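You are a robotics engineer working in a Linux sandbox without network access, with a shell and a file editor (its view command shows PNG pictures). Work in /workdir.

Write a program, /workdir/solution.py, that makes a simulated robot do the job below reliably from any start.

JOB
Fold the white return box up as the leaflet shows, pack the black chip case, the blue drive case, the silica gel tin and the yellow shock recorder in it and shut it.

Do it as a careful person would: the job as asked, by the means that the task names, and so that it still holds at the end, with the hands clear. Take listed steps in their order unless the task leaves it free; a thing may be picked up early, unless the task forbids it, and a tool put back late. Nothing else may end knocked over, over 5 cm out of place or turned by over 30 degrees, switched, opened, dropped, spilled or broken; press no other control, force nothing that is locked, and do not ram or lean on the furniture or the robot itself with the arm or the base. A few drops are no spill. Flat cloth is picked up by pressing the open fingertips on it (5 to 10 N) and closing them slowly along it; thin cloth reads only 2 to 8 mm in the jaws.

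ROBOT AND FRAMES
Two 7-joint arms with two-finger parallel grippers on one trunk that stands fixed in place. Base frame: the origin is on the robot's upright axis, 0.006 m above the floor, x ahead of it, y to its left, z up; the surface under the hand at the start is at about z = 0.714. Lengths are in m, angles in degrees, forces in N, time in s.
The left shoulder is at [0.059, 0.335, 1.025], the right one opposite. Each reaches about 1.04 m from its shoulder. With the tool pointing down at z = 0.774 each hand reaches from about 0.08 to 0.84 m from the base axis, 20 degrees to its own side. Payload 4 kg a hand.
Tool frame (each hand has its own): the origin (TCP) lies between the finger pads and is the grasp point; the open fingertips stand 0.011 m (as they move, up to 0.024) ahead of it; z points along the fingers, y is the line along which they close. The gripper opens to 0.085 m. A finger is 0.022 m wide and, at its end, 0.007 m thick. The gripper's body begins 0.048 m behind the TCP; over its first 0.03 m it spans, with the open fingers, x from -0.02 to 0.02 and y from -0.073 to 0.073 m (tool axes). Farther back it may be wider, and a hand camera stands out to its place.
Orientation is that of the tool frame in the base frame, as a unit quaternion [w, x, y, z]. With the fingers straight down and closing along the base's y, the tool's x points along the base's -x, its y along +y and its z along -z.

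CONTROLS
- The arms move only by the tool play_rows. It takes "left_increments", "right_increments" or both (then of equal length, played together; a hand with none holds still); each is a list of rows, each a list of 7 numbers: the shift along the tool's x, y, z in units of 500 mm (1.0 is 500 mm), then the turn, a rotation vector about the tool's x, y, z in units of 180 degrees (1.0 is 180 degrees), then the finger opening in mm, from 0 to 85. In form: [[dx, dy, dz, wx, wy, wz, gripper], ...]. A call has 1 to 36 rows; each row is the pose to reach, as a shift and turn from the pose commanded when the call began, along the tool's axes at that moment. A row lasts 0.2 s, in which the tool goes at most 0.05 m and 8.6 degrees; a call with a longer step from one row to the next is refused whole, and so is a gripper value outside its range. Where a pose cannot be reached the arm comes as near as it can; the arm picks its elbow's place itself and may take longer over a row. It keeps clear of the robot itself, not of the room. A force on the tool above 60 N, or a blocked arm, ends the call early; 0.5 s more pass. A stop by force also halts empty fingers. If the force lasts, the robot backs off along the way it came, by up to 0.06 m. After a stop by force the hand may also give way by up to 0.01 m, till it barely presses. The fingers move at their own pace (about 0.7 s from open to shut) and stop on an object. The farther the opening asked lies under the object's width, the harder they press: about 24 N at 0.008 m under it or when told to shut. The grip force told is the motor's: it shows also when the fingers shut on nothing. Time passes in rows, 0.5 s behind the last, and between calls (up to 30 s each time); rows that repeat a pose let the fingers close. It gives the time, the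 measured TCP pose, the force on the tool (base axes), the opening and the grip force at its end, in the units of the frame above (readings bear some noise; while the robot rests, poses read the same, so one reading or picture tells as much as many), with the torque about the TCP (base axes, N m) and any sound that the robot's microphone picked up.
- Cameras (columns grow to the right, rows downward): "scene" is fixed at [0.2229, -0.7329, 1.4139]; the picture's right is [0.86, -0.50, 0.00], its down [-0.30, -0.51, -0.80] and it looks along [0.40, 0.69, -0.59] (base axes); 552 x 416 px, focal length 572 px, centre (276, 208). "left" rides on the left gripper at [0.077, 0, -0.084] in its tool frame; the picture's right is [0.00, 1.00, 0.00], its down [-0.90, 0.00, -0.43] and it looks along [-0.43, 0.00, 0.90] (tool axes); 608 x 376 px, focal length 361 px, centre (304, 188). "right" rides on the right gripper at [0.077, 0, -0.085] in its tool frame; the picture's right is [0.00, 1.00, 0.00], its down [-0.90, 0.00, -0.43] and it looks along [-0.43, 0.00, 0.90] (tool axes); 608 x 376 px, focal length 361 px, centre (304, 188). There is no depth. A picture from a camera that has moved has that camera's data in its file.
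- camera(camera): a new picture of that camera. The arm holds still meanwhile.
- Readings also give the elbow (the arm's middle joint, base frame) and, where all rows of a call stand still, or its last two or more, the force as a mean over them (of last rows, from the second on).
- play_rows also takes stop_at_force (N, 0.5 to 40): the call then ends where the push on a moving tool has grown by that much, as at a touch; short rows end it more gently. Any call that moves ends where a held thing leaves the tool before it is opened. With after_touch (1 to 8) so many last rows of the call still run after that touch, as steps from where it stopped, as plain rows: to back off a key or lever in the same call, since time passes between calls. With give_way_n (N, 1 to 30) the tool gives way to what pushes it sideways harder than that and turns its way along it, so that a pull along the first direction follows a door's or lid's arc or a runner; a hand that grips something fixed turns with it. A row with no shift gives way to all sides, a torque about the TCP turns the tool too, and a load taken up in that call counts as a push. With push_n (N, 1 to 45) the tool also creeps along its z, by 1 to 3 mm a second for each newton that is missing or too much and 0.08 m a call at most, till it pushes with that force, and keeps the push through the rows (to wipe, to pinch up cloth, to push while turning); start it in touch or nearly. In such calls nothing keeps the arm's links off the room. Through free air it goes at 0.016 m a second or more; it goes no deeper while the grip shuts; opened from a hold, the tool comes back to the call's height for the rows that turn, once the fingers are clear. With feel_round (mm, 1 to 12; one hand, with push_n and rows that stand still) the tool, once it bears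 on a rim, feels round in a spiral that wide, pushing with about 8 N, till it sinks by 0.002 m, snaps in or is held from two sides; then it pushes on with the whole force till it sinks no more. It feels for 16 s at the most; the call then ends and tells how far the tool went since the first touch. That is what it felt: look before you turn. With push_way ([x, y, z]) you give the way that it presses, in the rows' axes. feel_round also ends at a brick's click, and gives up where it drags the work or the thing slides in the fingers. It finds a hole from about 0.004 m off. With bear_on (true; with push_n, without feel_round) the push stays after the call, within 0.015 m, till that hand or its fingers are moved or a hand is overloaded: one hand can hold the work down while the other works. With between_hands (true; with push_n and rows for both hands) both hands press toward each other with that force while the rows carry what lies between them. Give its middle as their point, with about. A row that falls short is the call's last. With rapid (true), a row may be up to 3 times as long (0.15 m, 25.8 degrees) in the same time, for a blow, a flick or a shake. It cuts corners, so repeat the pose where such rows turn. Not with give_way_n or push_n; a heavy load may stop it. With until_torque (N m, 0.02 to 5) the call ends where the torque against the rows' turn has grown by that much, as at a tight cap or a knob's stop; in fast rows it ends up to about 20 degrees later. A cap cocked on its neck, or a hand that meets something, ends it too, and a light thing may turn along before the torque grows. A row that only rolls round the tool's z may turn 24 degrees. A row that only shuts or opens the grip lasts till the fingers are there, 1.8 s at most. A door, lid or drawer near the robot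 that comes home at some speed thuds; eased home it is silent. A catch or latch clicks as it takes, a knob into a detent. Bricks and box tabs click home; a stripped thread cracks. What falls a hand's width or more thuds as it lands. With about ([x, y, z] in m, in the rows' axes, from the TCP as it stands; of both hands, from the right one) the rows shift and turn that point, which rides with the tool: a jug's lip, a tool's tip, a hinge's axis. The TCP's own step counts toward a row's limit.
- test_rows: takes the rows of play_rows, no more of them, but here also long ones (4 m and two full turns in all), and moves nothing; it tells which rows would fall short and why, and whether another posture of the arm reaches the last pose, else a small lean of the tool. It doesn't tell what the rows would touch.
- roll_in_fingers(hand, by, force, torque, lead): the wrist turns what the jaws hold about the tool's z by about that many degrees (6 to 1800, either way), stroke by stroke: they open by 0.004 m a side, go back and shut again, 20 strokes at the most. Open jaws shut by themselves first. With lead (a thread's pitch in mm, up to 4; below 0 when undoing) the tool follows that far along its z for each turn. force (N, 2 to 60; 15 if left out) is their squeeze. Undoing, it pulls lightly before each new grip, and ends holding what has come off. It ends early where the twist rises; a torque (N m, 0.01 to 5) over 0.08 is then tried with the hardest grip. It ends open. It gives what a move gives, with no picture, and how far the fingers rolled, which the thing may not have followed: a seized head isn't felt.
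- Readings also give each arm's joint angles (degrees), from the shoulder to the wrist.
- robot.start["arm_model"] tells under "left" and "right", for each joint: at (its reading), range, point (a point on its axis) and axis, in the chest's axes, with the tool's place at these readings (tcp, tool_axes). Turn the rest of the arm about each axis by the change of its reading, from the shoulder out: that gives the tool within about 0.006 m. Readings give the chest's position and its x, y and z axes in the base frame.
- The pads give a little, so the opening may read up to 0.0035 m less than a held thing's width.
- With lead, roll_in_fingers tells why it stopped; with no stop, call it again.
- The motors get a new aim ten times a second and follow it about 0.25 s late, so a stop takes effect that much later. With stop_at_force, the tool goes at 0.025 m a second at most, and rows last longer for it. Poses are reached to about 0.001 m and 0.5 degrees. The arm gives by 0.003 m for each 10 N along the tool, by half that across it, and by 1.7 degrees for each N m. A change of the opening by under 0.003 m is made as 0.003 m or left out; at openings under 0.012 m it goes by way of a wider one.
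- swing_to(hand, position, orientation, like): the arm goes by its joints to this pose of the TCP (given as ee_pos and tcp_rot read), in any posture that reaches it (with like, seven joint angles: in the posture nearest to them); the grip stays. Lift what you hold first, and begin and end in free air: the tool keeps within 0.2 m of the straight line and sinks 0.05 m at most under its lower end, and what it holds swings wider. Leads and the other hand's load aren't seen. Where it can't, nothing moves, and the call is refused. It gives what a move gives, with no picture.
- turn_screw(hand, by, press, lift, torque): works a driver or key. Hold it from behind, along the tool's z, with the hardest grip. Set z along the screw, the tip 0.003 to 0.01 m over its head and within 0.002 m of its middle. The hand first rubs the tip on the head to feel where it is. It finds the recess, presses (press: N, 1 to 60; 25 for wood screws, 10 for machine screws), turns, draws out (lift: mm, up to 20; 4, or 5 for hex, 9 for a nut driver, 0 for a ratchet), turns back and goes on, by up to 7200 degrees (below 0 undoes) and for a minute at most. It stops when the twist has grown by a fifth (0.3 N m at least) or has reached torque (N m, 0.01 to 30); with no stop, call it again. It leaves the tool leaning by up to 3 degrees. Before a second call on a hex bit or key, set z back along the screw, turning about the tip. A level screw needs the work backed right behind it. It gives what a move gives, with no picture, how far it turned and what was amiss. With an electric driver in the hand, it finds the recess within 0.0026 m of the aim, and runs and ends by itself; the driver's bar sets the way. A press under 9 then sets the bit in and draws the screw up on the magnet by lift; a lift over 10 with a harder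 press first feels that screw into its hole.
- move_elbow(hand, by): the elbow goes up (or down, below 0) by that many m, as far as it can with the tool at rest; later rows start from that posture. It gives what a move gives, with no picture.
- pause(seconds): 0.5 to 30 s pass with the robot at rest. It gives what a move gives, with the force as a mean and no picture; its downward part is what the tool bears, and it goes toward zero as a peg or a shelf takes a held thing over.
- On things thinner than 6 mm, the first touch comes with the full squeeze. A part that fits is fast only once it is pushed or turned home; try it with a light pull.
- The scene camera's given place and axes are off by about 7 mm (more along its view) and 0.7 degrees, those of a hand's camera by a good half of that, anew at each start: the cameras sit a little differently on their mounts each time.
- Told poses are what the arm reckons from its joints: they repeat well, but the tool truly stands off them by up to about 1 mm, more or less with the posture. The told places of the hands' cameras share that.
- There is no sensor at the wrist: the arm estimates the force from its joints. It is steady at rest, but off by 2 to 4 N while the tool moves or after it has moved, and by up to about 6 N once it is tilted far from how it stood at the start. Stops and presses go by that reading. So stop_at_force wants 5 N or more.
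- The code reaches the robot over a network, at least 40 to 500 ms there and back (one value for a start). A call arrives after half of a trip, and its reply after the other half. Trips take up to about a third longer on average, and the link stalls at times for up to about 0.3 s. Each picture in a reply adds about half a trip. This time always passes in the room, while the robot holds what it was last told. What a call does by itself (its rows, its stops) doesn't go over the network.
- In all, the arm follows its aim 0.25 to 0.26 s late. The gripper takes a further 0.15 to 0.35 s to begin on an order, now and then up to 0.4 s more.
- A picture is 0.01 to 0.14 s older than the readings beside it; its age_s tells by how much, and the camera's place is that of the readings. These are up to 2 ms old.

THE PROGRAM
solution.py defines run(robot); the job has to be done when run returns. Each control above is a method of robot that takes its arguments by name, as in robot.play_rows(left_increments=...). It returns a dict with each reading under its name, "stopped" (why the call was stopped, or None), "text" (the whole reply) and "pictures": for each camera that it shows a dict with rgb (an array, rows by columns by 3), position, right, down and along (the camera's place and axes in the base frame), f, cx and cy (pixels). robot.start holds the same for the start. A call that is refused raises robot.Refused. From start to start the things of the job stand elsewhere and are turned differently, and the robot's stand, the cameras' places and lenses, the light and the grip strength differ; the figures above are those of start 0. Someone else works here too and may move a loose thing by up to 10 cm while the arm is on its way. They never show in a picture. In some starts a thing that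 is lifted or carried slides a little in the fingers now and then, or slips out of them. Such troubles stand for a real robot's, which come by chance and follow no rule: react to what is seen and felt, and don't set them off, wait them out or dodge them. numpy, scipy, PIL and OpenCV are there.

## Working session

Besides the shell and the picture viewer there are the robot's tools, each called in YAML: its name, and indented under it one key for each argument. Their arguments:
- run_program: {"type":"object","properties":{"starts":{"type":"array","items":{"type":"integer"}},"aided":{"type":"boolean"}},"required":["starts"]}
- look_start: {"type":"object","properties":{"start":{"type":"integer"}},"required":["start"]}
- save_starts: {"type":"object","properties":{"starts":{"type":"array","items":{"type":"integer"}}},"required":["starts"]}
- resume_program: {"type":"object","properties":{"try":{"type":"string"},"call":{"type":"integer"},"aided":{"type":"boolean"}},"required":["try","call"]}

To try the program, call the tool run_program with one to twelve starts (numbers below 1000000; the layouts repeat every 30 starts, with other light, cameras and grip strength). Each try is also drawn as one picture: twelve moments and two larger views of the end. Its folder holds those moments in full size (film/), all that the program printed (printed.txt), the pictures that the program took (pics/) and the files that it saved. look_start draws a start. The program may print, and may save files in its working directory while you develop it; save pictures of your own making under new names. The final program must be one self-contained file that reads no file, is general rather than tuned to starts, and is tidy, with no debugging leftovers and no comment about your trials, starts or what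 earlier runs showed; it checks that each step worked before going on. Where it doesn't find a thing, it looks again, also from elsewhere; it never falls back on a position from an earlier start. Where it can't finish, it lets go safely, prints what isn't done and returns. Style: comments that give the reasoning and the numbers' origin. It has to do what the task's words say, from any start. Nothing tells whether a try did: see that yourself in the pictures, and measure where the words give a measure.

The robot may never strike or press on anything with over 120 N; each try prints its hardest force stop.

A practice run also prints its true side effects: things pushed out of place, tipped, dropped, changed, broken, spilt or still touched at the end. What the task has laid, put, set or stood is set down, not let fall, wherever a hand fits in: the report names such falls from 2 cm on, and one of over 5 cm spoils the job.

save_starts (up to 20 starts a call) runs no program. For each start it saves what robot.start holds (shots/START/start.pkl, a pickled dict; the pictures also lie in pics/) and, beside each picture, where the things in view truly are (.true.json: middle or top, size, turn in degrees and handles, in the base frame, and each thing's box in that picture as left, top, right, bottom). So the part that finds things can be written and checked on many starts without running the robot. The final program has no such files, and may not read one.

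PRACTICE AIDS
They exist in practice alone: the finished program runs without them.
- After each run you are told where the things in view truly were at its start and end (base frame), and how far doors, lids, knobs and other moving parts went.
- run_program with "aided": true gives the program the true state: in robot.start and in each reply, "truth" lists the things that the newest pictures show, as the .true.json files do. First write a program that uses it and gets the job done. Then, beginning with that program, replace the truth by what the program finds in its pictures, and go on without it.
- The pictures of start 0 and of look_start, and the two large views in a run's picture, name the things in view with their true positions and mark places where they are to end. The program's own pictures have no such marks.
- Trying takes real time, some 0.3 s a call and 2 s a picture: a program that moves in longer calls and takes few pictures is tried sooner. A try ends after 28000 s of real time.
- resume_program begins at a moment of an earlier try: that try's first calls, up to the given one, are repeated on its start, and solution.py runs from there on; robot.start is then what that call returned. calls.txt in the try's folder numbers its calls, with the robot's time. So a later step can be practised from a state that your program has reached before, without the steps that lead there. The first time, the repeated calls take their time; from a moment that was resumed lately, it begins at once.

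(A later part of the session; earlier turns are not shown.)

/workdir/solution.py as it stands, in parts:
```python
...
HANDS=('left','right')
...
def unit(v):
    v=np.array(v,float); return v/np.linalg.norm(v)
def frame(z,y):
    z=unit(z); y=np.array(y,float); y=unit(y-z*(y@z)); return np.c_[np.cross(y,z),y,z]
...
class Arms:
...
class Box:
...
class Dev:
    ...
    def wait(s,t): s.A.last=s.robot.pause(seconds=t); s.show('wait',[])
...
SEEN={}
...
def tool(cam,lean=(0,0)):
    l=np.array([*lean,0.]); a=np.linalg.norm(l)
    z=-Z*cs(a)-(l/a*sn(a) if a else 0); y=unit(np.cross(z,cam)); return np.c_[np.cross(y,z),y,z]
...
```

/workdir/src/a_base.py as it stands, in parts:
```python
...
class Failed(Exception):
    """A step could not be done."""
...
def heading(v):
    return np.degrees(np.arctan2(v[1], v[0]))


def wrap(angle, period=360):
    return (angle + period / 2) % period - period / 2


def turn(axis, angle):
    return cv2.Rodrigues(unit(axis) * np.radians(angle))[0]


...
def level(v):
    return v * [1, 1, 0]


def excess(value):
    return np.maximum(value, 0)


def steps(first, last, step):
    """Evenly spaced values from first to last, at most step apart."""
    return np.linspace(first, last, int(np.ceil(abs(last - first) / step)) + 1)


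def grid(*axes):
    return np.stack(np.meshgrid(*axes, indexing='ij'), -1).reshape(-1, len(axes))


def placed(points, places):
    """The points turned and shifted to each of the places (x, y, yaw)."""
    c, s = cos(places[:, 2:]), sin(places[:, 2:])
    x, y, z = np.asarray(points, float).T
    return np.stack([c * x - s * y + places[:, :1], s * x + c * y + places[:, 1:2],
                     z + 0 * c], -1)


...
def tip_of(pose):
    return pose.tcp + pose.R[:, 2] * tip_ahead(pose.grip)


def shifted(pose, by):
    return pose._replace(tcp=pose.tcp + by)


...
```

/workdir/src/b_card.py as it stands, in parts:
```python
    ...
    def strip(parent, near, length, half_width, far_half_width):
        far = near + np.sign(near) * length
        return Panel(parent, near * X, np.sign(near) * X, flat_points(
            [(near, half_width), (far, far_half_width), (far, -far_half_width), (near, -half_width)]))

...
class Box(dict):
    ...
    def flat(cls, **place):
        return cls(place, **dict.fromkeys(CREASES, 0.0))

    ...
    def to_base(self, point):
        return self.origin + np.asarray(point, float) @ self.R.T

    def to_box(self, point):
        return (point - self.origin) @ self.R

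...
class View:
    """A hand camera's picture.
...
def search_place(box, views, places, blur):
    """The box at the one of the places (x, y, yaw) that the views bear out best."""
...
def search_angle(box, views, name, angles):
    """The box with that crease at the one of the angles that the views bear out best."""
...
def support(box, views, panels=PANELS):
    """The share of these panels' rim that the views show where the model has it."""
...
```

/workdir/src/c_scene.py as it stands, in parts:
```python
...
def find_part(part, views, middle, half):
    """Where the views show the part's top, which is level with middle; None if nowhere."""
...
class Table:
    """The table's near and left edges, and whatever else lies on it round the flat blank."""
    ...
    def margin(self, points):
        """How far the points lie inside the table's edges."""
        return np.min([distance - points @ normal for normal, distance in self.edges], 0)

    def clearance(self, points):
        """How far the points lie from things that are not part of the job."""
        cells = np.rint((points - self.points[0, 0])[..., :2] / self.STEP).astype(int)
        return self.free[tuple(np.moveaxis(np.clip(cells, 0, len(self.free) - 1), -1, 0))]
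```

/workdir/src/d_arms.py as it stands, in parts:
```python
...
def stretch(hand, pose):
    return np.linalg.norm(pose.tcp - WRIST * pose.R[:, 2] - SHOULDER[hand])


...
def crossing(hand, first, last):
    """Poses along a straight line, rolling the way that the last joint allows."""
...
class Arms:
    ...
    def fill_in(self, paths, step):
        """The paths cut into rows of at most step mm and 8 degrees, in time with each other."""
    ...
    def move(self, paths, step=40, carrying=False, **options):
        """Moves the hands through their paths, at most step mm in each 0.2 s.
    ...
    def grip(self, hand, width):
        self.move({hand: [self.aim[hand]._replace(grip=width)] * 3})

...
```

```bash
cd /workdir && cat > src/e_bench.py <<'E'
# ------------------------------------------------- looking and getting about

class Bench:
    """What is known about the table, the box and the parts, and how the hands get about there."""

    def __init__(self, robot):
        self.robot, self.arms = robot, Arms(robot)
        self.mounts = {hand: np.zeros(6) for hand in HANDS}
        self.box = self.table = self.holder = None
        self.parts = {}

    def toward_shoulder(self, hand, point=0 * X):
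        """The level direction from a point to the hand's shoulder, both in the box frame."""
        return unit(level(self.box.to_box(SHOULDER[hand]) - point))

    def route(self, hand, pose):
        """Up, across at the lowest height that clears the card, and down to the pose."""
        for height in self.box['z'] + steps(90, 330, 40):
            ends = [shifted(end, excess(height - tip_of(end)[2]) * Z) for end in (self.arms.aim[hand], pose)]
            across = crossing(hand, *ends)
            if self.box.gap(self.arms.fill_in({hand: across}, 25)[hand][-1:] + across) > 15:
                break
        return across + [pose]

    def approach(self, hand, plans):
        """Takes the hand to the start of the first plan that the arm can follow, and returns it.

        A plan is a list of paths.
        """
        for plan in plans:
            poses = [pose for path in plan for pose in path]
            if max(stretch(hand, pose) for pose in poses) < REACH - 15:
                route = self.route(hand, poses[0])
                if self.arms.can(hand, route + poses):
                    self.arms.move({hand: route})
                    return plan
        raise Failed(f'the {hand} arm cannot get there')

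    def release(self):
        """Takes the holding finger off the floor, gently so that the card doesn't jump."""
        if self.holder:
            hand, self.holder = self.holder, None
            self.arms.move({hand: [shifted(self.arms.at[hand], 8 * Z)._replace(grip=0)]}, 7)
            self.park(hand)

    def park(self, hand):
        """Puts the hand out of the other one's way, on its own side."""
        k = SIDE[hand]
        R = tool(-k * Y, 20 * k * Y)
        self.approach(hand, ([[Pose(vec(x, self.box['y'] + k * y, self.box['z'] + 240), R,
                                    self.arms.aim[hand].grip)]] for y in (260, 200) for x in (420, 500)))

    def hold(self, hand, x=0):
        """Pins the floor to the table with one shut hand, at about 25 N."""
        def plans():
            for lean in (0, -12, -24, 12):
                for camera in (-side, side):
                    R = tool(camera, 24 * side + lean * X)
                    spot = x * X + 32 * side + (CARD + dip(R)) * Z
                    # Aiming 4 mm outward cancels the sideways push of the leaning arm.
                    yield [[self.box.pose(spot + 12 * Z, R)],
                           [self.box.pose(spot, R), self.box.pose(spot + 4 * side - 14 * Z, R)]]

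        side = SIDE[hand] * Y
        self.release()
        self.park(OTHER[hand])
        _, press = self.approach(hand, plans())
        free = self.arms.force[hand][2]
        self.arms.move({hand: press}, 6)
        self.holder = hand
        self.box['z'] = tip_of(self.arms.at[hand])[2] - dip(press[0].R) - CARD + 0.6
        if self.arms.force[hand][2] - free < 14:
            raise Failed('the finger does not bear on the floor')

    def picture(self, hand):
        return View(self.robot.camera(camera=hand)['pictures'][hand], hand, self.arms.at, self.mounts[hand])

    def view(self, hand, target, offset):
        """A picture of the target from `offset` away (box frame), or from as near there as can be."""
        def plans():
            for way in (0, 60, 120, 200):
                eye = target + offset + way * home
                along = unit(target - eye)
                for roll in (0, -45, 45, -90, 90):
                    side = turn(Z, roll * SIDE[hand]) @ -home
                    up = unit(side - along * (side @ along))
                    R = self.box.R @ np.column_stack([up, np.cross(along, up), along]) @ turn(Y, CAMERA_TILT)
                    pose = Pose(self.box.to_base(eye) - R @ CAMERA, R, OPEN)
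                    if self.box.gap([pose]) > 20:
                        yield [[pose]]

        home = self.toward_shoulder(hand, target + offset)
        self.approach(hand, plans())
        return self.picture(hand)

    def locate(self, views, unsure):
        """Fits the box to the views; `unsure` gives the range of each crease that has moved."""
        for span, swing, blur in ((15, 4, 2), (110, 30, 6)):
            box = search_place(self.box, views, self.box.place + grid(
                *[np.linspace(-span, span, 15)] * 2, np.linspace(-swing, swing, 9)), blur)
            box = search_place(box, views, box.place + grid(
                *[np.linspace(-span, span, 9) / 10] * 2, np.linspace(-swing, swing, 9) / 7), 1.2)
            for name, (low, high) in unsure.items():
                box = search_angle(box, views, name, steps(low, high, 2))
            spreads = {'x': 5, 'y': 5, 'yaw': 2, **dict.fromkeys(CREASES, 2), **dict.fromkeys(unsure, 5)}
            box = fit(box, views, spreads)
            if support(box, views) > 0.5:
                self.box = box
                return True
        return False

    def look(self, hand, target, offset=300 * Z, unsure=()):
        """Looks at the box; where that fails, again from higher up and from the side."""
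        for further in (0 * Z, 100 * Z + 80 * SIDE[hand] * Y):
            if self.locate([self.view(hand, target, offset + further)], dict(unsure)):
                return
        raise Failed('the box is not found')

    def expect(self, name, low, high):
        if not low <= self.box[name] <= high:
            raise Failed(f'the {name} stands at {self.box[name]:.0f} degrees')

    def note_parts(self, views, names=PARTS):
        for name in names:
            sighting = find_part(PARTS[name], views, self.box.origin + PART_HEIGHT * Z, 480)
            if sighting:
                self.parts[name] = sighting

    def gap_to_parts(self, points, but=None):
        """How far the points lie, seen from above, from the nearest part on the table."""
        gaps = np.full(points.shape[:-1], 1000.0)
        for name, sighting in self.parts.items():
            if name != but:
                off = abs((points - sighting.at) @ turn(Z, sighting.yaw))[..., :2] - vec(*PARTS[name][:2]) / 2
                gaps = np.minimum(gaps, np.linalg.norm(excess(off), axis=-1) - excess(-off.max(-1)))
        return gaps

    def cost_of_places(self, places, wrists):
        """How badly each place (x, y, yaw) suits the box, counting the way there.

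        `wrists` tells for each hand where in the box frame its wrist has to get to.
        """
        rim = self.box.to_box(self.box.rim()[::6, 0])
        rim = rim[rim[:, 2] < 60]
        cost = 0.1 * np.linalg.norm((places - self.box.place) * [1, 1, 2], axis=1)
        cost += 4 * excess(12 - self.table.margin(placed(PANELS['floor'].outline, places)).min(1))
        for part in (1 / 3, 2 / 3, 1):
            points = placed(rim, self.box.place + part * (places - self.box.place))
            cost += 10 * excess(15 * part - self.table.clearance(points).min(1))
            gap = self.gap_to_parts(points).min(1)
            cost += 3 * excess(-gap) + 0.3 * excess(15 * part - gap)
        for hand, points in wrists.items():
            points = placed(points, places) + self.box['z'] * Z
            cost += excess(np.linalg.norm(points - SHOULDER[hand], axis=2).max(1) - (REACH - 40)) / 2
            cost += excess(220 - points[..., 0].min(1))     # nearer than that it meets the trunk
        return cost


E
cat > src/f_tray.py <<'E'
# ---------------------------------------------------------- finding the blank

def find_blank(bench):
    """Finds the blank, the table and the parts, and how the hand cameras really sit."""
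    arms, mounts = bench.arms, list(bench.mounts.values())
    free = {'x': 20, 'y': 20, 'z': 20, 'yaw': 5}
    for hand, y in (('left', 230), ('right', -130)):
        R = tool(-SIDE[hand] * Y, CAMERA_TILT * SIDE[hand] * Y)
        arms.swing(hand, Pose(vec(530, y, 1270) - R @ CAMERA, R, OPEN))
    high = [bench.picture(hand) for hand in HANDS]
    box = Box.flat(x=0, y=0, z=718, yaw=0)
    box = search_place(box, high, grid(steps(300, 750, 15), steps(-200, 380, 15), steps(-60, 110, 5)), 7)
    box = search_place(box, high, box.place + grid(steps(-15, 15, 3), steps(-15, 15, 3), steps(-5, 5, 1)), 3)
    box = fit(box, high, free, (8, 5, 3, 2), mounts)
    if support(box, high) < 0.6:
        raise Failed('the flat box is not found')
    bench.box = box
    # Near views with the cameras turned another way tell their shifts from their tilts.
    near = [bench.view(hand, vec(50, 0, 0), box.R.T @ vec(0, 110 * k, 290)) for hand, k in SIDE.items()]
    bench.box = fit(box, high + near, free, (6, 3, 2, 2), mounts)
    if min(support(bench.box, [view]) for view in near) < 0.6:
        raise Failed('the box has moved')
    bench.note_parts(high)
    bench.table = Table(bench.box, high, bench.parts.values())


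def shift_blank(bench):
    """Slides the blank under one finger until its floor is on the table and within reach."""
    wrists = {'left': [(130, 150, 350), (0, 215, 330), (-130, 150, 350)],
              'right': [(130, -150, 350), (140, -70, 350), (0, -215, 330), (-240, 0, 330)]}
    shifts = grid(steps(-120, 120, 8), steps(-120, 120, 8), [0])
    shift = shifts[bench.cost_of_places(bench.box.place + shifts, wrists).argmin()]
    if np.linalg.norm(shift) > 10:
        bench.hold('left', 40)
        arms = bench.arms
        before, pressed = tip_of(arms.at['left']), arms.aim['left']
        # The finger lags 7 mm behind its aim while it drags.
        arms.move({'left': [shifted(pressed, shift + 7 * unit(shift)), shifted(pressed, shift)]}, 10)
        bench.box['x'], bench.box['y'], _ = bench.box.origin + tip_of(arms.at['left']) - before
        bench.release()


# ------------------------------------------------------------ walls and ears

class Edge:
    """The free edge of a panel with a level crease, worked with the pad of one open finger."""

    GRIP = 30

    def __init__(self, crease, outward, width):
        self.crease, self.outward, self.width = crease + CARD / 2 * Z, outward, width

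    def at(self, angle, beyond=0):
        return self.crease + (self.width + beyond) * arc(self.outward, angle)

    def scoop(self, lift):
        """The pad presses on the flat edge with about 15 N, so friction lifts it.

        Let go, the panel stays some 8 degrees up, and a fingertip fits under it.
        """
        low = CARD / 2 * Z
        return [self.at(0, 5) - low, self.at(0, -12) - low, *(self.at(a, -12) for a in steps(6, lift, 7)),
                self.at(30, -3), self.at(20, 3), self.at(15, 8), self.at(0, 8)]

    def behind(self, angle):
        """The fingertip's place when the pad has pushed the edge round to this angle."""
        return (self.at(angle) - 10 * arc(self.outward, max(angle, 90))
                - self.outward * np.interp(angle, [60, 90], [5, 0]))

    def plans(self, bench, hand, paths):
        """The paths at those spots along the edge where no part is in the finger's way."""
        def crowding(shift):
            finger = self.at(0, 15) + np.outer(shift + vec(-11, 0, 11), along)
            return excess(16 - bench.gap_to_parts(bench.box.to_base(finger)).min())

        along = np.cross(self.outward, Z)
        along *= np.sign(along @ bench.toward_shoulder(hand, self.at(0)))
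        ways = grid([0, 20, -20, 40, -40, 60, -60], [0, 10, 20, 30, -15], [-1, 1])
        for shift, lean, camera in sorted(ways, key=lambda w: 4 * crowding(w[0]) + abs(w[0]) / 8 + abs(w[1])):
            R = turn(np.cross(Z, along), lean) @ tool(camera * along, 10 * self.outward)
            aside = np.sign(R[:, 1] @ self.outward) * self.GRIP / 2
            yield [[bench.box.pose(point + shift * along + dip(R) * Z, R, self.GRIP, aside) for point in path]
                   for path in paths]


def come_down(bench, hand, plans):
    """Like approach, but it makes sure that the fingers have not come down on something."""
    free = bench.arms.force[hand][2]
    plan = bench.approach(hand, plans)
    if bench.arms.force[hand][2] - free > 9:
        raise Failed(f'something is under the {hand} hand')
    return plan


def half_of(hand):
    """The creases on one side, with the range that each may be in."""
    return {hand + ' side': (0, 112), hand + ' front ear': (-50, 110), hand + ' back ear': (-50, 110)}


def look_at_half(bench, hand):
    bench.look(hand, vec(0, 100 * SIDE[hand], 0), vec(0, 90 * SIDE[hand], 300), half_of(hand))


def fold_side(bench, hand):
    """Bends one side wall to 165 degrees for 10 s, from where it springs back to upright."""
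    name, outward, arms = hand + ' side', SIDE[hand] * Y, bench.arms
    edge = Edge(HALF_Y * outward, outward, WALL)
    bench.hold(OTHER[hand])
    look_at_half(bench, hand)
    angle = bench.box[name]
    beside = edge.at(angle) + 7 * outward + (8 if angle < 20 else -10) * Z
    _, scoop, bend, ease = come_down(bench, hand, edge.plans(bench, hand, [
        [beside], edge.scoop(45) if angle < 20 else [],
        [edge.behind(a) for a in steps(max(angle, 14), 165, 8)],
        [edge.behind(a) for a in steps(165, 66, 17)] + [edge.at(66, 20)]]))
    arms.move({hand: scoop}, 5)
    arms.move({hand: bend}, 10)
    arms.wait(10)
    arms.move({hand: ease})
    bench.box[name] = 92
    look_at_half(bench, hand)
    bench.expect(name, 86, 112)


def bend_ear(bench, hand, end, angle, seconds):
    """Sweeps an ear inward with a shut fingertip, low down so as to spare the side's crease."""
    def spot(R, a, gap=0):
        along, outer = vec(j * cos(a), -k * sin(a), 0), vec(j * sin(a), k * cos(a), 0)
        # A finger that leans over the ear meets its top edge, 35 mm higher, first.
        thickness = 11 * abs(outer @ R[:, :2]).sum() + excess(35 * outer @ R[:, 2] / -R[2, 2])
        return (vec(j * EAR_X, k * HALF_Y, 14) + np.interp(a, [30, 120], [50, 42]) * along
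                + (CARD / 2 + gap + thickness) * outer)

    def plans():
        for lean in (0, 10, 20, 30, -12):
            for camera in (X, -X):
                R = tool(camera, lean * bench.toward_shoulder(hand, vec(j * 130, k * 100, 0)))
                yield [[bench.box.pose(point, R) for point in path] for path in (
                    [spot(R, start, 8)], [spot(R, a) for a in steps(start, angle, 14)],
                    [spot(R, a) for a in steps(angle, 70, 20)] + [spot(R, 70) + 55 * Z])]

    name, k, j = f'{hand} {end} ear', SIDE[hand], 1 if end == 'back' else -1
    start = bench.box[name]
    _, bend, ease = come_down(bench, hand, plans())
    bench.arms.move({hand: bend})
    bench.arms.wait(seconds)
    bench.arms.move({hand: ease})
    bench.box[name] = 92


def fold_ears(bench, hand):
    """Folds both ears of one side in, just past square so that they don't push the walls out."""
    if bench.holder != OTHER[hand]:
        bench.hold(OTHER[hand])
        look_at_half(bench, hand)
    for end, angle in (('front', 161), ('back', 165)):
        now = bench.box[f'{hand} {end} ear']
        if now < 88:
            bend_ear(bench, hand, end, angle, 3 if now < 60 else 10)
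    look_at_half(bench, hand)
    bench.expect(hand + ' front ear', 80, 105)
    bench.expect(hand + ' back ear', 88, 108)


def inner_wall(wall, fold, distance, y=0):
    """A point on the front wall's inner leaf, with the wall and the leaf at these angles."""
    return (vec(-HALF_X, y, CARD / 2) + (WALL + WALL_TOP / 2) * arc(-X, wall)
            + distance * arc(-X, wall + fold))


def look_at_front(bench):
    bench.look('right', vec(-70, -20, 0), vec(0, -130, 290),
               {'front wall': (0, 96), 'inner wall': (-10, 100)})


def raise_front(bench):
    """Lifts the front wall by the edge of its inner leaf and holds it upright for 8 s."""
    def behind(wall, fold):
        return (inner_wall(wall, fold, edge.width) - 13 * arc(-X, max(wall + fold, 90))
                + 5 * X * (wall + fold < 90))

    arms = bench.arms
    edge = Edge(-(HALF_X + WALL + WALL_TOP / 2) * X, -X, INNER_WALL + WALL_TOP / 2)
    bench.hold('left', 40)
    look_at_front(bench)
    _, scoop, lift, ease = come_down(bench, 'right', edge.plans(bench, 'right', [
        [edge.at(0, 7) + 8 * Z], edge.scoop(48),
        [level(behind(0, 14))] + [behind(0, f) for f in steps(20, 50, 6)]
        + [behind(a, np.interp(a, [40, 90], [50, 36])) for a in steps(6, 90, 6)],
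        [behind(a, np.interp(a, [40, 85], [20, 35])) for a in steps(85, 40, 8)] + [vec(-155, 0, 115)]]))
    arms.move({'right': scoop}, 5)
    arms.move({'right': lift}, 11)
    arms.wait(8)
    arms.move({'right': ease})
    bench.box.update({'front wall': 51, 'wall top': 7, 'inner wall': 10})
    look_at_front(bench)
    bench.expect('front wall', 38, 96)


def at_front(hand):
    """Ways (y, tool axes) for a hand to stand over the front wall beside the other one."""
    side = SIDE[hand] * Y
    for lean in (0, -12, 12):
        yield 55 * side[1], tool(side, 12 * side + lean * X)
        yield 45 * side[1], tool(-side, 30 * side + lean * X)


def lock_front(bench):
    """Rolls the inner leaf over the ears and presses its tabs into the floor's slots.

    The right finger rolls it down inside; the left jaws squeeze it against the
    wall; then a push of 30 N on the wall's top clicks the tabs home.
    """
    def rolls():
        for y, R in at_front('right'):
            aside = FINGER_THICKNESS * np.sign(R[0, 1])
            angles = [(a, np.interp(a, [40, 88], [20, 45])) for a in steps(40, 88, 6)]
            angles += [(88, f) for f in steps(53, 126, 7)]
            points = [inner_wall(a, f, np.interp(f, [45, 100], [36, 45]), y) for a, f in angles]
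            yield [[box.pose(point, R, 0, aside) for point in [vec(-160, y, 115)] + points],
                   [box.pose(vec(-82, y, z + dip(R)), R) for z in (100, 62, 37)]]

    def squeezes():
        for y, R in at_front('left'):
            yield [[box.pose(vec(-60, y, 75), R, 70)],
                   [box.pose(vec(-EAR_X, y, 8 + dip(R)), R, grip) for grip in (40, 20, 8, 4, 0) for _ in range(3)]]

    arms, box = bench.arms, bench.box
    roll, press = bench.approach('right', rolls())
    arms.move({'right': roll}, 12)
    box.update({'front wall': 90, 'wall top': 63, 'inner wall': 63})
    bench.release()
    _, squeeze = bench.approach('left', squeezes())
    arms.move({'left': squeeze}, 15)
    arms.move({'right': press[:2]})
    arms.move({'right': press[2:]}, 3)
    arms.move({'right': press[1:2]}, 8)
    arms.grip('left', 40)
    box.update({'wall top': 90, 'inner wall': 90})
    bench.park('left')
    bench.look('right', vec(0, 0, 0), vec(0, -30, 320), {'front wall': (40, 96), 'inner wall': (0, 100)})
    bench.expect('inner wall', 80, 100)


E
cat > src/z_run.py <<'E'
# -------------------------------------------------------------------- the job

STEPS = [
    ('finding the flat box', find_blank),
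    ('bringing it within reach', shift_blank),
    ('folding the right side', fold_side, 'right'),
    ('folding the left side', fold_side, 'left'),
    ('folding the left ears', fold_ears, 'left'),
    ('folding the right ears', fold_ears, 'right'),
    ('raising the front wall', raise_front),
    ('locking the front wall', lock_front),
]


def attempt(bench, step, *details):
    try:
        step(bench, *details)
        return True
    except (Failed, bench.robot.Refused) as trouble:
        print('Trouble:', trouble)
        return False


def work(bench, todo):
    for k, (name, *step) in enumerate(todo):
        if not attempt(bench, *step):
            print('Not done:', ', '.join(name for name, *_ in todo[k:]))
            return
    print('The box is folded, packed and shut.')


def run(robot):
    work(Bench(robot), STEPS)
E
cat > dev/hooks.py <<'E'

# ======== development hooks
import pickle, base64, zlib, traceback, time, os
np.set_printoptions(precision=1, suppress=True, linewidth=200)
SH={'left side':'LS','right side':'RS','left front ear':'LFE','right front ear':'RFE','left back ear':'LBE','right back ear':'RBE','front wall':'FW','wall top':'WT','inner wall':'IW','back wall':'BW','lid':'LID','left wing':'LW','right wing':'RW','flap':'FL'}
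TRUE={}; SEEN={}; NOW={'t':0,'n':0,'pic':0}; B=[None]; THINGS={}
def log(*a):
    with open('log.txt','a') as f: print(*a,file=f)
def v(a,n=0): return '['+' '.join(f'{x:.{n}f}' for x in a)+']'
def eat(r):
    NOW['t']=r.get('t',NOW['t']); fresh=set()
    for t in r.get('truth',[]):
        n=t['name'].replace('white return box','').replace('lid wing','wing').replace('lid flap','flap').strip()
        if n in SH: TRUE[n]=t['now']; fresh.add(n)
        elif n=='': TRUE.update(x=t['centre'][0]*1e3,y=t['centre'][1]*1e3,z=(t['centre'][2]+sum(t['foot_top_z']))/3*1e3-1.5,yaw=wrap(t['yaw']+90),tilt=t['tilt'])
        else: THINGS[n]=t
    NOW['fresh']=fresh
def changes():
    o=''
    for n,x in TRUE.items():
        if n!='z' and abs(x-SEEN.get(n,0))>1.5: o+=f"{SH.get(n,n)}={x:.0f} "; SEEN[n]=x
    return o
class Proxy:
    def __init__(s,r): s.r=r; s.start=r.start; s.Refused=r.Refused; eat(r.start)
    def __getattr__(s,name):
        def call(**kw):
            r=getattr(s.r,name)(**kw); NOW['n']+=1
            if name=='test_rows':
                if 'short' in r['text']: log('    test',re.sub(r'row [\d, ]+\(','(',r['text'])[:130])
                return r
            eat(r); o=f"  {NOW['t']:.0f}s "
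            if name=='camera':
                NOW['pic']+=1; o+=f"pic{NOW['pic']} {kw['camera']} "
            elif B[0].box:
                b=B[0].box
                for h in HANDS:
                    if h+'_increments' in kw:
                        p=Pose(1000*np.array(r[h+'_ee_pos']),Rotation.from_quat(np.roll(r[h+'_tcp_rot'],-1)).as_matrix(),1000*r[h+'_gripper_width'])
                        o+=f"{h[0]}{v(b.to_box(tip_of(p)))} F{v(r[h+'_wrist_force']@b.R)} g{p.grip:.0f} L{v(-57.3*np.arcsin(p.R[:,2]@b.R)[:2])}c{heading(p.R[:,0]@b.R):.0f} "
            ex=[l[:140] for l in r['text'].split('\n') if name!='camera' and not l.startswith(('t:','left_','right_','chest','left joints','right joints'))]
            log(o+changes(),*ex)
            return r
        return call
_locate=Bench.locate
def locate(s,views,unsure):
    before=s.box; t0=time.process_time(); ok=_locate(s,views,unsure)
    if TRUE:
        log('  LOOK',ok,'sup %.2f'%support(s.box,views),'err',v([s.box[k]-TRUE[k] for k in('x','y','z','yaw')],1),*[f"{SH[n]} {s.box[n]:.0f}/{TRUE[n]:.0f}"+'!'*int(abs(s.box[n]-TRUE[n])>4) for n in NOW['fresh'] if n in unsure or abs(s.box[n]-TRUE[n])>4],'%.1fs'%(time.process_time()-t0))
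    else: log('  LOOK',ok,'sup %.2f'%support(s.box,views),v(s.box.place),*[f"{SH[n]} {s.box[n]:.0f}" for n in unsure])
    pickle.dump(dict(views=[x.raw for x in views],before=dict(before),after=dict(s.box),true=dict(TRUE),unsure=unsure,things=THINGS,mounts=s.mounts),open(f"look{NOW['pic']:03d}.pkl",'wb'))
    return ok
Bench.locate=locate
_vinit=View.__init__
def vinit(s,picture,hand,poses,mount):
    _vinit(s,picture,hand,poses,mount); s.raw=(picture,hand,{h:tuple(p) for h,p in poses.items()})
View.__init__=vinit
_note=Bench.note_parts
def note(s,views,*a):
    _note(s,views,*a)
    log('  PARTS',*[f"{n[:5]} {x.score:.2f}{v(s.box.to_box(x.at)[:2])}"+(f"e{np.linalg.norm(x.at[:2]-1e3*np.array(THINGS[n]['centre'][:2])):.0f}" if n in THINGS else '') for n,x in s.parts.items()])
    pickle.dump(dict(views=[x.raw for x in views],after=dict(s.box),true=dict(TRUE),things=THINGS,mounts=s.mounts),open(f"parts{NOW['pic']:03d}.pkl",'wb'))
Bench.note_parts=note
def plain(o):
    if isinstance(o,(Pose,Sighting)): return ('@',type(o).__name__,[plain(x) for x in o])
    if isinstance(o,Box): return ('@','Box',dict(o))
    if isinstance(o,(Bench,Arms,Table)): return ('#',type(o).__name__,{k:plain(x) for k,x in vars(o).items() if k!='robot'})
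    if isinstance(o,dict): return {k:plain(x) for k,x in o.items()}
    if isinstance(o,np.ndarray): return ('A',str(o.dtype),(o.round() if o.size>1000 else o).tolist())
    if isinstance(o,np.generic): return o.item()
    return o
def rich(o):
    if isinstance(o,dict): return {k:rich(x) for k,x in o.items()}
    if isinstance(o,tuple) and o and isinstance(o[0],str):
        if o[0]=='A': return np.array(o[2],o[1])
        if o[0]=='@': return Box(o[2]) if o[1]=='Box' else globals()[o[1]](*map(rich,o[2]))
        if o[0]=='#':
            x=object.__new__(globals()[o[1]]); vars(x).update(rich(o[2])); return x
    return o
_attempt=attempt
def attempt(bench,step,*d):
    k=[i for i,s in enumerate(STEPS) if tuple(s[1:])==(step,*d)]
    if k:
        k=k[0]
        if not os.path.exists(f'state{k}.txt'): open(f'state{k}.txt','w').write('RESUME='+repr((k,NOW['t'],NOW['n'],base64.b64encode(zlib.compress(pickle.dumps(plain(bench))))))+'\n')
        if k>=STOP: raise SystemExit
        log(f"== {k} {STEPS[k][0]} t={NOW['t']}")
    def wrapped(*a):
        try: step(*a)
        except (Failed,bench.robot.Refused) as e:
            log('FAILED',step.__name__,*d,e); NOW['fails']=NOW.get('fails',0)+1
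            if NOW['fails']>MAXFAIL: raise SystemExit
            raise
    return _attempt(bench,wrapped,*d)
def run(robot):
    robot=Proxy(robot); k=0
    if robot.start.get('t',1)>0:
        k,NOW['t'],NOW['n'],blob=RESUME; b=rich(pickle.loads(zlib.decompress(base64.b64decode(blob)))); b.robot=b.arms.robot=robot
    else: b=Bench(robot)
    B[0]=b
    try: work(b,STEPS[k:]); log('END',NOW['t'])
    except SystemExit: log('STOP',NOW['t'])
    except Exception: log('CRASH',traceback.format_exc())
    if not os.path.exists(f'state{len(STEPS)}.txt'): open(f'state{len(STEPS)}.txt','w').write('RESUME='+repr((len(STEPS),NOW['t'],NOW['n'],base64.b64encode(zlib.compress(pickle.dumps(plain(b))))))+'\n')
E
cat > dev/build.sh <<'E'
#!/bin/bash
# build.sh STOP MAXFAIL [try step]
cd /workdir
( cat src/*.py; echo "STOP=${1:-99}; MAXFAIL=${2:-99}"; [ -n "$3" ] && cat runs/$3/state$4.txt; cat dev/hooks.py ) > solution.py
python3 -m pyflakes solution.py 2>/dev/null | grep -v RESUME; python3 -c "exec(open('solution.py').read())"
if [ -n "$3" ]; then python3 - <<P
exec(open('runs/$3/state$4.txt').read()); print(RESUME[:3])
L=open('runs/$3/calls.txt').read().split('\n')
print([l for l in L if len(l.split())>2 and abs(float(l.split()[1])-RESUME[1])<3])
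P
fi
E
chmod +x dev/build.sh; dev/build.sh
```

```text
(no output)
```

run_program:
  starts: [0,15,3]
  aided: true

```text
start 0: the program ran to its end; ended at 141 s after 63 calls; force stops 0; side effects: rb box is still touched; picture: runs/050_start0/film.png
truly, at the start (base frame, m): white return box middle [0.49, 0.116, 0.716], turned -70.0 degrees; black chip case middle [0.264, -0.03, 0.723], turned 170.0 degrees; white return box inside top [0.491, 0.117, 0.717], turned -70.0 degrees; blue drive case middle [0.385, -0.071, 0.723], turned -51.0 degrees; silica gel tin middle [0.48, -0.089, 0.723], turned -90.0 degrees; yellow shock recorder middle [0.584, -0.086, 0.723], turned 43.0 degrees; folded blue t-shirt middle [0.453, -0.313, 0.744], turned -89.0 degrees; folded blue t-shirt middle [0.47, -0.308, 0.724], turned -92.0 degrees; white return box left side middle [0.446, 0.236, 0.716], turned to 0.0 degrees (shut 90.0, open 0.0); white return box back wall middle [0.595, 0.155, 0.716], turned to -0.0 degrees (shut 90.0, open 0.0); white return box left back ear middle [0.55, 0.274, 0.716], turned to 0.0 degrees (shut 90.0, open 0.0); white return box right front ear middle [0.428, -0.042, 0.716], turned to -0.0 degrees (shut 90.0, open 0.0); white return box front wall middle [0.384, 0.077, 0.716], turned to -0.0 degrees (shut 90.0, open 0.0); white return box left front ear middle [0.34, 0.196, 0.716], turned to -0.0 degrees (shut 90.0, open 0.0); white return box right side middle [0.534, -0.003, 0.716], turned to 0.0 degrees (shut 90.0, open 0.0); white return box lid middle [0.695, 0.192, 0.716], turned to 0.0 degrees (shut 90.0, open 0.0)
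truly, at the end (base frame, m): white return box middle [0.495, 0.114, 0.716], turned -69.0 degrees; black chip case middle [0.264, -0.03, 0.723], turned 170.0 degrees; white return box inside top [0.496, 0.115, 0.717], turned -69.0 degrees; blue drive case middle [0.386, -0.073, 0.723], turned -51.0 degrees; silica gel tin middle [0.48, -0.089, 0.723], turned -90.0 degrees; yellow shock recorder middle [0.584, -0.086, 0.723], turned 43.0 degrees; white return box right side middle [0.531, 0.021, 0.742], turned to 93.1 degrees (shut 90.0, open 0.0); white return box back wall middle [0.599, 0.155, 0.716], turned to 0.0 degrees (shut 90.0, open 0.0); white return box front wall middle [0.39, 0.074, 0.716], turned to 0.0 degrees (shut 90.0, open 0.0); white return box right back ear middle [0.636, 0.044, 0.742], turned to -36.2 degrees (shut 90.0, open 0.0); white return box right front ear middle [0.437, -0.034, 0.742], turned to -36.2 degrees (shut 90.0, open 0.0); white return box left back ear middle [0.544, 0.214, 0.744], turned to 91.3 degrees (shut 90.0, open 0.0); white return box left side middle [0.457, 0.211, 0.742], turned to 85.6 degrees (shut 90.0, open 0.0); white return box wall top middle [0.363, 0.063, 0.716], turned to -0.0 degrees (shut 90.0, open 0.0); white return box inner wall middle [0.336, 0.053, 0.716], turned to -0.0 degrees (shut 90.0, open 0.0); white return box left front ear middle [0.351, 0.188, 0.74], turned to -35.9 degrees (shut 90.0, open 0.0)
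truly, parts that move: white return box left side turns from 90 (shut) to 0 (open) degrees: 0 at the start, 0 to 156.9 on the way, 85.6 at the end; white return box back wall turns from 90 (shut) to 0 (open) degrees: -0 at the start, -0 to -0 on the way, 0 at the end; white return box left back ear turns from 90 (shut) to 0 (open) degrees: 0 at the start, -65.8 to 159.6 on the way, 91.3 at the end; white return box right front ear turns from 90 (shut) to 0 (open) degrees: -0 at the start, -66.5 to -0 on the way, -36.2 at the end; white return box front wall turns from 90 (shut) to 0 (open) degrees: -0 at the start, -0 to -0 on the way, 0 at the end; white return box left front ear turns from 90 (shut) to 0 (open) degrees: -0 at the start, -65.8 to -0 on the way, -35.9 at the end; white return box right side turns from 90 (shut) to 0 (open) degrees: 0 at the start, 0 to 157.1 on the way, 93.1 at the end; white return box lid turns from 90 (shut) to 0 (open) degrees: 0 at the start, 0 to 0 on the way, -0 at the end
Trouble: the left front ear stands at 48 degrees
Not done: folding the left ears, folding the right ears, raising the front wall, locking the front wall

start 15: the program ran to its end; ended at 138 s after 58 calls; force stops 0; side effects: rb box is still touched; picture: runs/050_start15/film.png
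truly, at the start (base frame, m): white return box middle [0.623, 0.098, 0.726], turned -24.0 degrees; black chip case middle [0.659, -0.163, 0.733], turned -38.0 degrees; white return box inside top [0.624, 0.099, 0.728], turned -24.0 degrees; blue drive case middle [0.745, -0.102, 0.733], turned -124.0 degrees; silica gel tin middle [0.789, -0.023, 0.733], turned -11.0 degrees; yellow shock recorder middle [0.835, 0.063, 0.734], turned -149.0 degrees; white return box left back ear middle [0.553, 0.252, 0.726], turned to 0.0 degrees (shut 90.0, open 0.0); white return box left side middle [0.507, 0.15, 0.726], turned to 0.0 degrees (shut 90.0, open 0.0); white return box left lid wing middle [0.608, 0.349, 0.726], turned to 0.0 degrees (shut 90.0, open 0.0); white return box back wall middle [0.669, 0.2, 0.726], turned to -0.0 degrees (shut 90.0, open 0.0); white return box left front ear middle [0.461, 0.047, 0.726], turned to -0.0 degrees (shut 90.0, open 0.0); white return box lid middle [0.713, 0.298, 0.726], turned to 0.0 degrees (shut 90.0, open 0.0); white return box inner wall middle [0.553, -0.057, 0.726], turned to -0.0 degrees (shut 90.0, open 0.0); white return box front wall middle [0.577, -0.005, 0.726], turned to -0.0 degrees (shut 90.0, open 0.0); white return box wall top middle [0.565, -0.031, 0.726], turned to -0.0 degrees (shut 90.0, open 0.0); white return box right front ear middle [0.693, -0.057, 0.726], turned to -0.0 degrees (shut 90.0, open 0.0)
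truly, at the end (base frame, m): white return box middle [0.53, -0.009, 0.726], turned -23.0 degrees; black chip case middle [0.652, -0.197, 0.733], turned 3.0 degrees; white return box inside top [0.531, -0.008, 0.728], turned -23.0 degrees; blue drive case middle [0.745, -0.102, 0.733], turned -124.0 degrees; silica gel tin middle [0.789, -0.023, 0.733], turned -11.0 degrees; yellow shock recorder middle [0.835, 0.063, 0.734], turned -149.0 degrees; white return box right side middle [0.623, -0.048, 0.752], turned to 93.9 degrees (shut 90.0, open 0.0); white return box front wall middle [0.487, -0.113, 0.726], turned to 0.0 degrees (shut 90.0, open 0.0); white return box back wall middle [0.573, 0.094, 0.726], turned to 0.0 degrees (shut 90.0, open 0.0); white return box right front ear middle [0.599, -0.153, 0.753], turned to -39.0 degrees (shut 90.0, open 0.0); white return box right back ear middle [0.68, 0.043, 0.753], turned to -39.0 degrees (shut 90.0, open 0.0); white return box wall top middle [0.476, -0.14, 0.726], turned to -0.0 degrees (shut 90.0, open 0.0); white return box left side middle [0.413, 0.039, 0.726], turned to 0.7 degrees (shut 90.0, open 0.0); white return box inner wall middle [0.466, -0.166, 0.726], turned to -0.0 degrees (shut 90.0, open 0.0); white return box left front ear middle [0.37, -0.065, 0.727], turned to 0.0 degrees (shut 90.0, open 0.0); white return box left back ear middle [0.456, 0.142, 0.727], turned to 0.1 degrees (shut 90.0, open 0.0)
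truly, parts that move: white return box left back ear turns from 90 (shut) to 0 (open) degrees: 0 at the start, 0 to 0.1 on the way, 0.1 at the end; white return box left side turns from 90 (shut) to 0 (open) degrees: 0 at the start, 0 to 0.7 on the way, 0.7 at the end; white return box left lid wing turns from 90 (shut) to 0 (open) degrees: 0 at the start, 0 to 0 on the way, 0 at the end; white return box back wall turns from 90 (shut) to 0 (open) degrees: -0 at the start, -0 to -0 on the way, 0 at the end; white return box left front ear turns from 90 (shut) to 0 (open) degrees: -0 at the start, -0 to -0 on the way, 0 at the end; white return box lid turns from 90 (shut) to 0 (open) degrees: 0 at the start, 0 to 0 on the way, 0 at the end; white return box inner wall turns from 90 (shut) to 0 (open) degrees: -0 at the start, -0 to -0 on the way, -0 at the end; white return box front wall turns from 90 (shut) to 0 (open) degrees: -0 at the start, -0 to -0 on the way, 0 at the end
Trouble: the left side stands at 2 degrees
Not done: folding the left side, folding the left ears, folding the right ears, raising the front wall, locking the front wall

start 3: the program ran to its end; ended at 82 s after 36 calls; force stops 0; side effects: rb box is still touched; picture: runs/050_start3/film.png
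truly, at the start (base frame, m): white return box middle [0.45, 0.243, 0.726], turned -100.0 degrees; black chip case middle [0.288, -0.021, 0.733], turned 115.0 degrees; white return box inside top [0.452, 0.243, 0.727], turned -100.0 degrees; blue drive case middle [0.377, 0.02, 0.733], turned 119.0 degrees; silica gel tin middle [0.462, 0.034, 0.733], turned -180.0 degrees; yellow shock recorder middle [0.628, 0.002, 0.733], turned -127.0 degrees; white return box left side middle [0.471, 0.369, 0.726], turned to 0.0 degrees (shut 90.0, open 0.0); white return box left back ear middle [0.581, 0.35, 0.726], turned to 0.0 degrees (shut 90.0, open 0.0); white return box back wall middle [0.561, 0.224, 0.726], turned to -0.0 degrees (shut 90.0, open 0.0); white return box left front ear middle [0.36, 0.387, 0.726], turned to -0.0 degrees (shut 90.0, open 0.0); white return box left lid wing middle [0.689, 0.321, 0.726], turned to 0.0 degrees (shut 90.0, open 0.0); white return box front wall middle [0.339, 0.262, 0.726], turned to -0.0 degrees (shut 90.0, open 0.0); folded blue t-shirt middle [0.462, -0.238, 0.753], turned -85.0 degrees; white return box lid middle [0.666, 0.207, 0.726], turned to 0.0 degrees (shut 90.0, open 0.0); white return box wall top middle [0.311, 0.267, 0.726], turned to -0.0 degrees (shut 90.0, open 0.0); folded blue t-shirt middle [0.479, -0.232, 0.733], turned -88.0 degrees
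truly, at the end (base frame, m): white return box middle [0.463, 0.238, 0.726], turned -100.0 degrees; black chip case middle [0.288, -0.021, 0.733], turned 115.0 degrees; white return box inside top [0.465, 0.238, 0.727], turned -100.0 degrees; blue drive case middle [0.377, 0.02, 0.733], turned 119.0 degrees; silica gel tin middle [0.462, 0.034, 0.733], turned -180.0 degrees; yellow shock recorder middle [0.628, 0.002, 0.733], turned -127.0 degrees; white return box left side middle [0.486, 0.363, 0.726], turned to 0.1 degrees (shut 90.0, open 0.0); white return box back wall middle [0.574, 0.218, 0.726], turned to 0.0 degrees (shut 90.0, open 0.0); white return box front wall middle [0.353, 0.258, 0.726], turned to 0.1 degrees (shut 90.0, open 0.0); white return box left back ear middle [0.596, 0.343, 0.726], turned to 0.1 degrees (shut 90.0, open 0.0); white return box left front ear middle [0.375, 0.383, 0.726], turned to 0.0 degrees (shut 90.0, open 0.0); white return box wall top middle [0.324, 0.263, 0.726], turned to -0.0 degrees (shut 90.0, open 0.0); white return box right side middle [0.441, 0.113, 0.726], turned to 0.2 degrees (shut 90.0, open 0.0); white return box inner wall middle [0.296, 0.268, 0.726], turned to -0.0 degrees (shut 90.0, open 0.0); white return box right back ear middle [0.551, 0.093, 0.726], turned to 0.1 degrees (shut 90.0, open 0.0); white return box right front ear middle [0.33, 0.133, 0.726], turned to 0.0 degrees (shut 90.0, open 0.0)
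truly, parts that move: white return box left side turns from 90 (shut) to 0 (open) degrees: 0 at the start, 0 to 0.1 on the way, 0.1 at the end; white return box left back ear turns from 90 (shut) to 0 (open) degrees: 0 at the start, 0 to 0.1 on the way, 0.1 at the end; white return box back wall turns from 90 (shut) to 0 (open) degrees: -0 at the start, -0 to -0 on the way, 0 at the end; white return box left front ear turns from 90 (shut) to 0 (open) degrees: -0 at the start, -0 to -0 on the way, 0 at the end; white return box left lid wing turns from 90 (shut) to 0 (open) degrees: 0 at the start, 0 to 0 on the way, 0 at the end; white return box front wall turns from 90 (shut) to 0 (open) degrees: -0 at the start, -0 to 0.1 on the way, 0.1 at the end; white return box lid turns from 90 (shut) to 0 (open) degrees: 0 at the start, 0 to 0 on the way, -0 at the end; white return box wall top turns from 90 (shut) to 0 (open) degrees: -0 at the start, -0 to -0 on the way, -0 at the end
Trouble: the right side stands at 2 degrees
Not done: folding the right side, folding the left side, folding the left ears, folding the right ears, raising the front wall, locking the front wall
```

```bash
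cd /workdir; cat runs/050_start0/log.txt | cut -c1-170; tail -14 runs/050_start15/log.txt | cut -c1-170; tail -14 runs/050_start3/log.txt | cut -c1-170
```

```text
== 0 finding the flat box t=0.0
  4s x=490 y=116 yaw=20 
  9s 
  9s pic1 left 
  9s pic2 right 
  15s l[49 78 177] F[0 0 -0] g85 L[-16 31]c-20 
  15s pic3 left 
  19s r[2 -71 173] F[1 -2 -2] g85 L[-32 -23]c4 
  19s pic4 right 
  PARTS black 0.86[-261 -60]e2 blue  0.78[-161 -141]e3 silic 0.89[-80 -189]e1 yello 0.79[19 -223]e1
== 1 bringing it within reach t=18.8
== 2 folding the right side t=18.8
  27s r[-153 -215 230] F[2 -1 -0] g85 L[-7 -19]c70 
  30s l[1 32 19] F[-0 -0 0] g0 L[-0 24]c-90 
  31s l[1 32 7] F[-6 -2 31] g0 L[-1 25]c-91 
  34s r[-27 -159 186] F[-1 -0 -2] g85 L[-26 -19]c-0 
  34s pic5 right 
  LOOK True sup 0.98 err [-0.3 -0.4 -0.4 0.4] RS 1/0 RBE -1/0 RFE -1/0 0.8s
  37s r[2 -144 13] F[1 -1 -1] g30 L[-0 -10]c-0 
  43s r[3 -145 6] F[2 -0 -0] g30 L[-0 -10]c-0 y=118 RS=8 
  48s r[4 -51 28] F[-4 -7 20] g32 L[-1 -9]c-0 RFE=-20 RS=145 RBE=-20 
  59s RFE=-66 RS=157 RBE=-66 
  62s r[2 -115 70] F[2 -0 -1] g30 L[-0 -10]c-0 RFE=-36 RS=93 RBE=-36 
  64s r[-27 -159 186] F[1 -0 -1] g85 L[-26 -18]c-0 
  64s pic6 right 
  LOOK True sup 0.93 err [-0.1 -0.5 -0.4 0.5] RS 93/93 RBE -36/-36 RFE 32/-36! 0.8s
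== 3 folding the left side t=63.5
  66s l[3 31 15] F[-0 0 -1] g0 L[-1 24]c-91 
  69s l[23 260 218] F[-1 -1 -0] g0 L[6 19]c-111 
  70s l[23 260 218] F[-1 -1 -0] g0 L[7 19]c-111 
  75s r[3 -32 20] F[2 -1 -0] g0 L[-0 -24]c90 
  77s r[3 -32 8] F[-6 -0 22] g0 L[-0 -25]c90 
    test left hand would fall short: (row 3: joint 4 at its end (1 is at the shoulder); short by 0.005 m and 3.0 degrees; no clear posture 
  79s l[-9 182 179] F[-0 -0 -0] g85 L[-8 40]c-67 
  79s pic7 left 
  LOOK True sup 0.87 err [1.1 -0.5 0.4 0.4] LFE -4/0 RFE 31/-36! LS -1/0 LBE -1/0 0.9s
  84s l[2 145 12] F[-0 -1 1] g30 L[-0 10]c0 
  90s l[2 145 5] F[-1 -1 0] g30 L[-0 10]c0 x=494 y=114 LS=8 
  95s l[2 51 25] F[-4 10 21] g33 L[-0 9]c0 LS=145 LBE=-21 LFE=-21 
  105s LS=157 LBE=-66 LFE=-66 
  107s l[1 116 69] F[-1 -1 0] g30 L[-0 10]c0 LS=93 LBE=-36 LFE=-36 
    test left hand would fall short: (row 3: joint 4 at its end (1 is at the shoulder); short by 0.004 m and 2.0 degrees; no clear posture 
  110s l[-8 181 179] F[0 -1 -2] g85 L[-9 40]c-67 
  110s pic8 left 
  LOOK True sup 0.81 err [1.4 -1.9 0.4 0.1] LFE 32/-36! RFE 31/-36! LS 92/93 LBE -36/-36 0.9s
== 4 folding the left ears t=110.4
  116s l[-138 95 14] F[-0 0 1] g0 L[-0 -0]c0 
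  118s l[-48 73 14] F[0 1 -0] g0 L[-0 -0]c0 
  122s 
  124s l[-113 63 69] F[-0 -0 -0] g0 L[-0 0]c0 
  127s l[110 151 14] F[-1 0 2] g0 L[-0 -0]c0 
  131s l[47 76 14] F[-1 -1 1] g0 L[-0 -0]c0 LS=86 LBE=160 
  135s 
  137s l[114 63 69] F[-1 -0 -1] g0 L[-0 -0]c0 LBE=91 
    test left hand would fall short: (row 4: joint 4 at its end (1 is at the shoulder); short by 0.006 m and 1.0 degrees; no clear posture 
  140s l[-9 182 178] F[0 -1 -1] g85 L[-8 41]c-69 
  140s pic9 left 
  LOOK True sup 0.69 err [0.3 -0.6 0.4 0.2] LFE 48/-36! RFE 29/-36! LS 80/86! LBE 92/91 1.0s
FAILED fold_ears left the left front ear stands at 48 degrees
END 140.4
  106s l[26 168 183] F[-3 3 0] g85 L[23 25]c-165 
  106s pic7 left 
  LOOK True sup 0.85 err [0.4 0.4 0.7 0.5] LFE -1/0 RFE 32/-39! LBE -4/0! LS 2/0 0.8s
  110s l[0 145 14] F[-3 4 0] g30 L[-0 10]c-180 
  116s l[-1 146 4] F[-3 -0 2] g30 L[-0 10]c-180 x=531 
  121s l[0 47 15] F[-3 3 1] g30 L[-0 10]c-180 
  132s 
  134s l[0 116 70] F[-3 -2 -0] g30 L[-0 10]c-180 
    test left hand would fall short: (row 3: joint 4 at its end (1 is at the shoulder); short by 0.009 m and 7.0 degrees; no clear posture 
  137s l[26 167 183] F[-1 1 -0] g85 L[23 25]c-165 
  137s pic8 left 
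  LOOK True sup 0.87 err [1.4 -0.4 0.7 0.5] LFE -0/0 RFE 32/-39! LBE -4/0! LS 2/1 BW -5/0! 0.8s
FAILED fold_side left the left side stands at 2 degrees
END 137.0
  47s l[-1 34 7] F[-7 -5 33] g0 L[0 24]c-90 
  50s r[-19 -178 180] F[-2 1 0] g85 L[-14 -37]c48 
  50s pic5 right 
  LOOK True sup 0.93 err [2.4 -1.7 -0.4 -0.1] RBE -5/0! RFE -1/-0 RS 2/0 0.9s
  54s r[-21 -144 15] F[0 1 0] g30 L[0 -10]c-0 
  60s r[-22 -146 4] F[-1 0 2] g30 L[0 -10]c-0 x=463 y=238 
  65s r[-22 -48 15] F[-0 -0 -0] g30 L[0 -10]c-0 
  76s 
  78s r[-21 -116 69] F[-0 0 1] g30 L[0 -10]c-0 
  82s r[-18 -178 179] F[-2 -0 -0] g85 L[-14 -36]c48 
  82s pic6 right 
  LOOK True sup 0.95 err [2.9 -1.5 -0.4 -0.5] RBE -5/0! RFE -1/0 RS 2/0 0.9s
FAILED fold_side right the right side stands at 2 degrees
END 81.5
```

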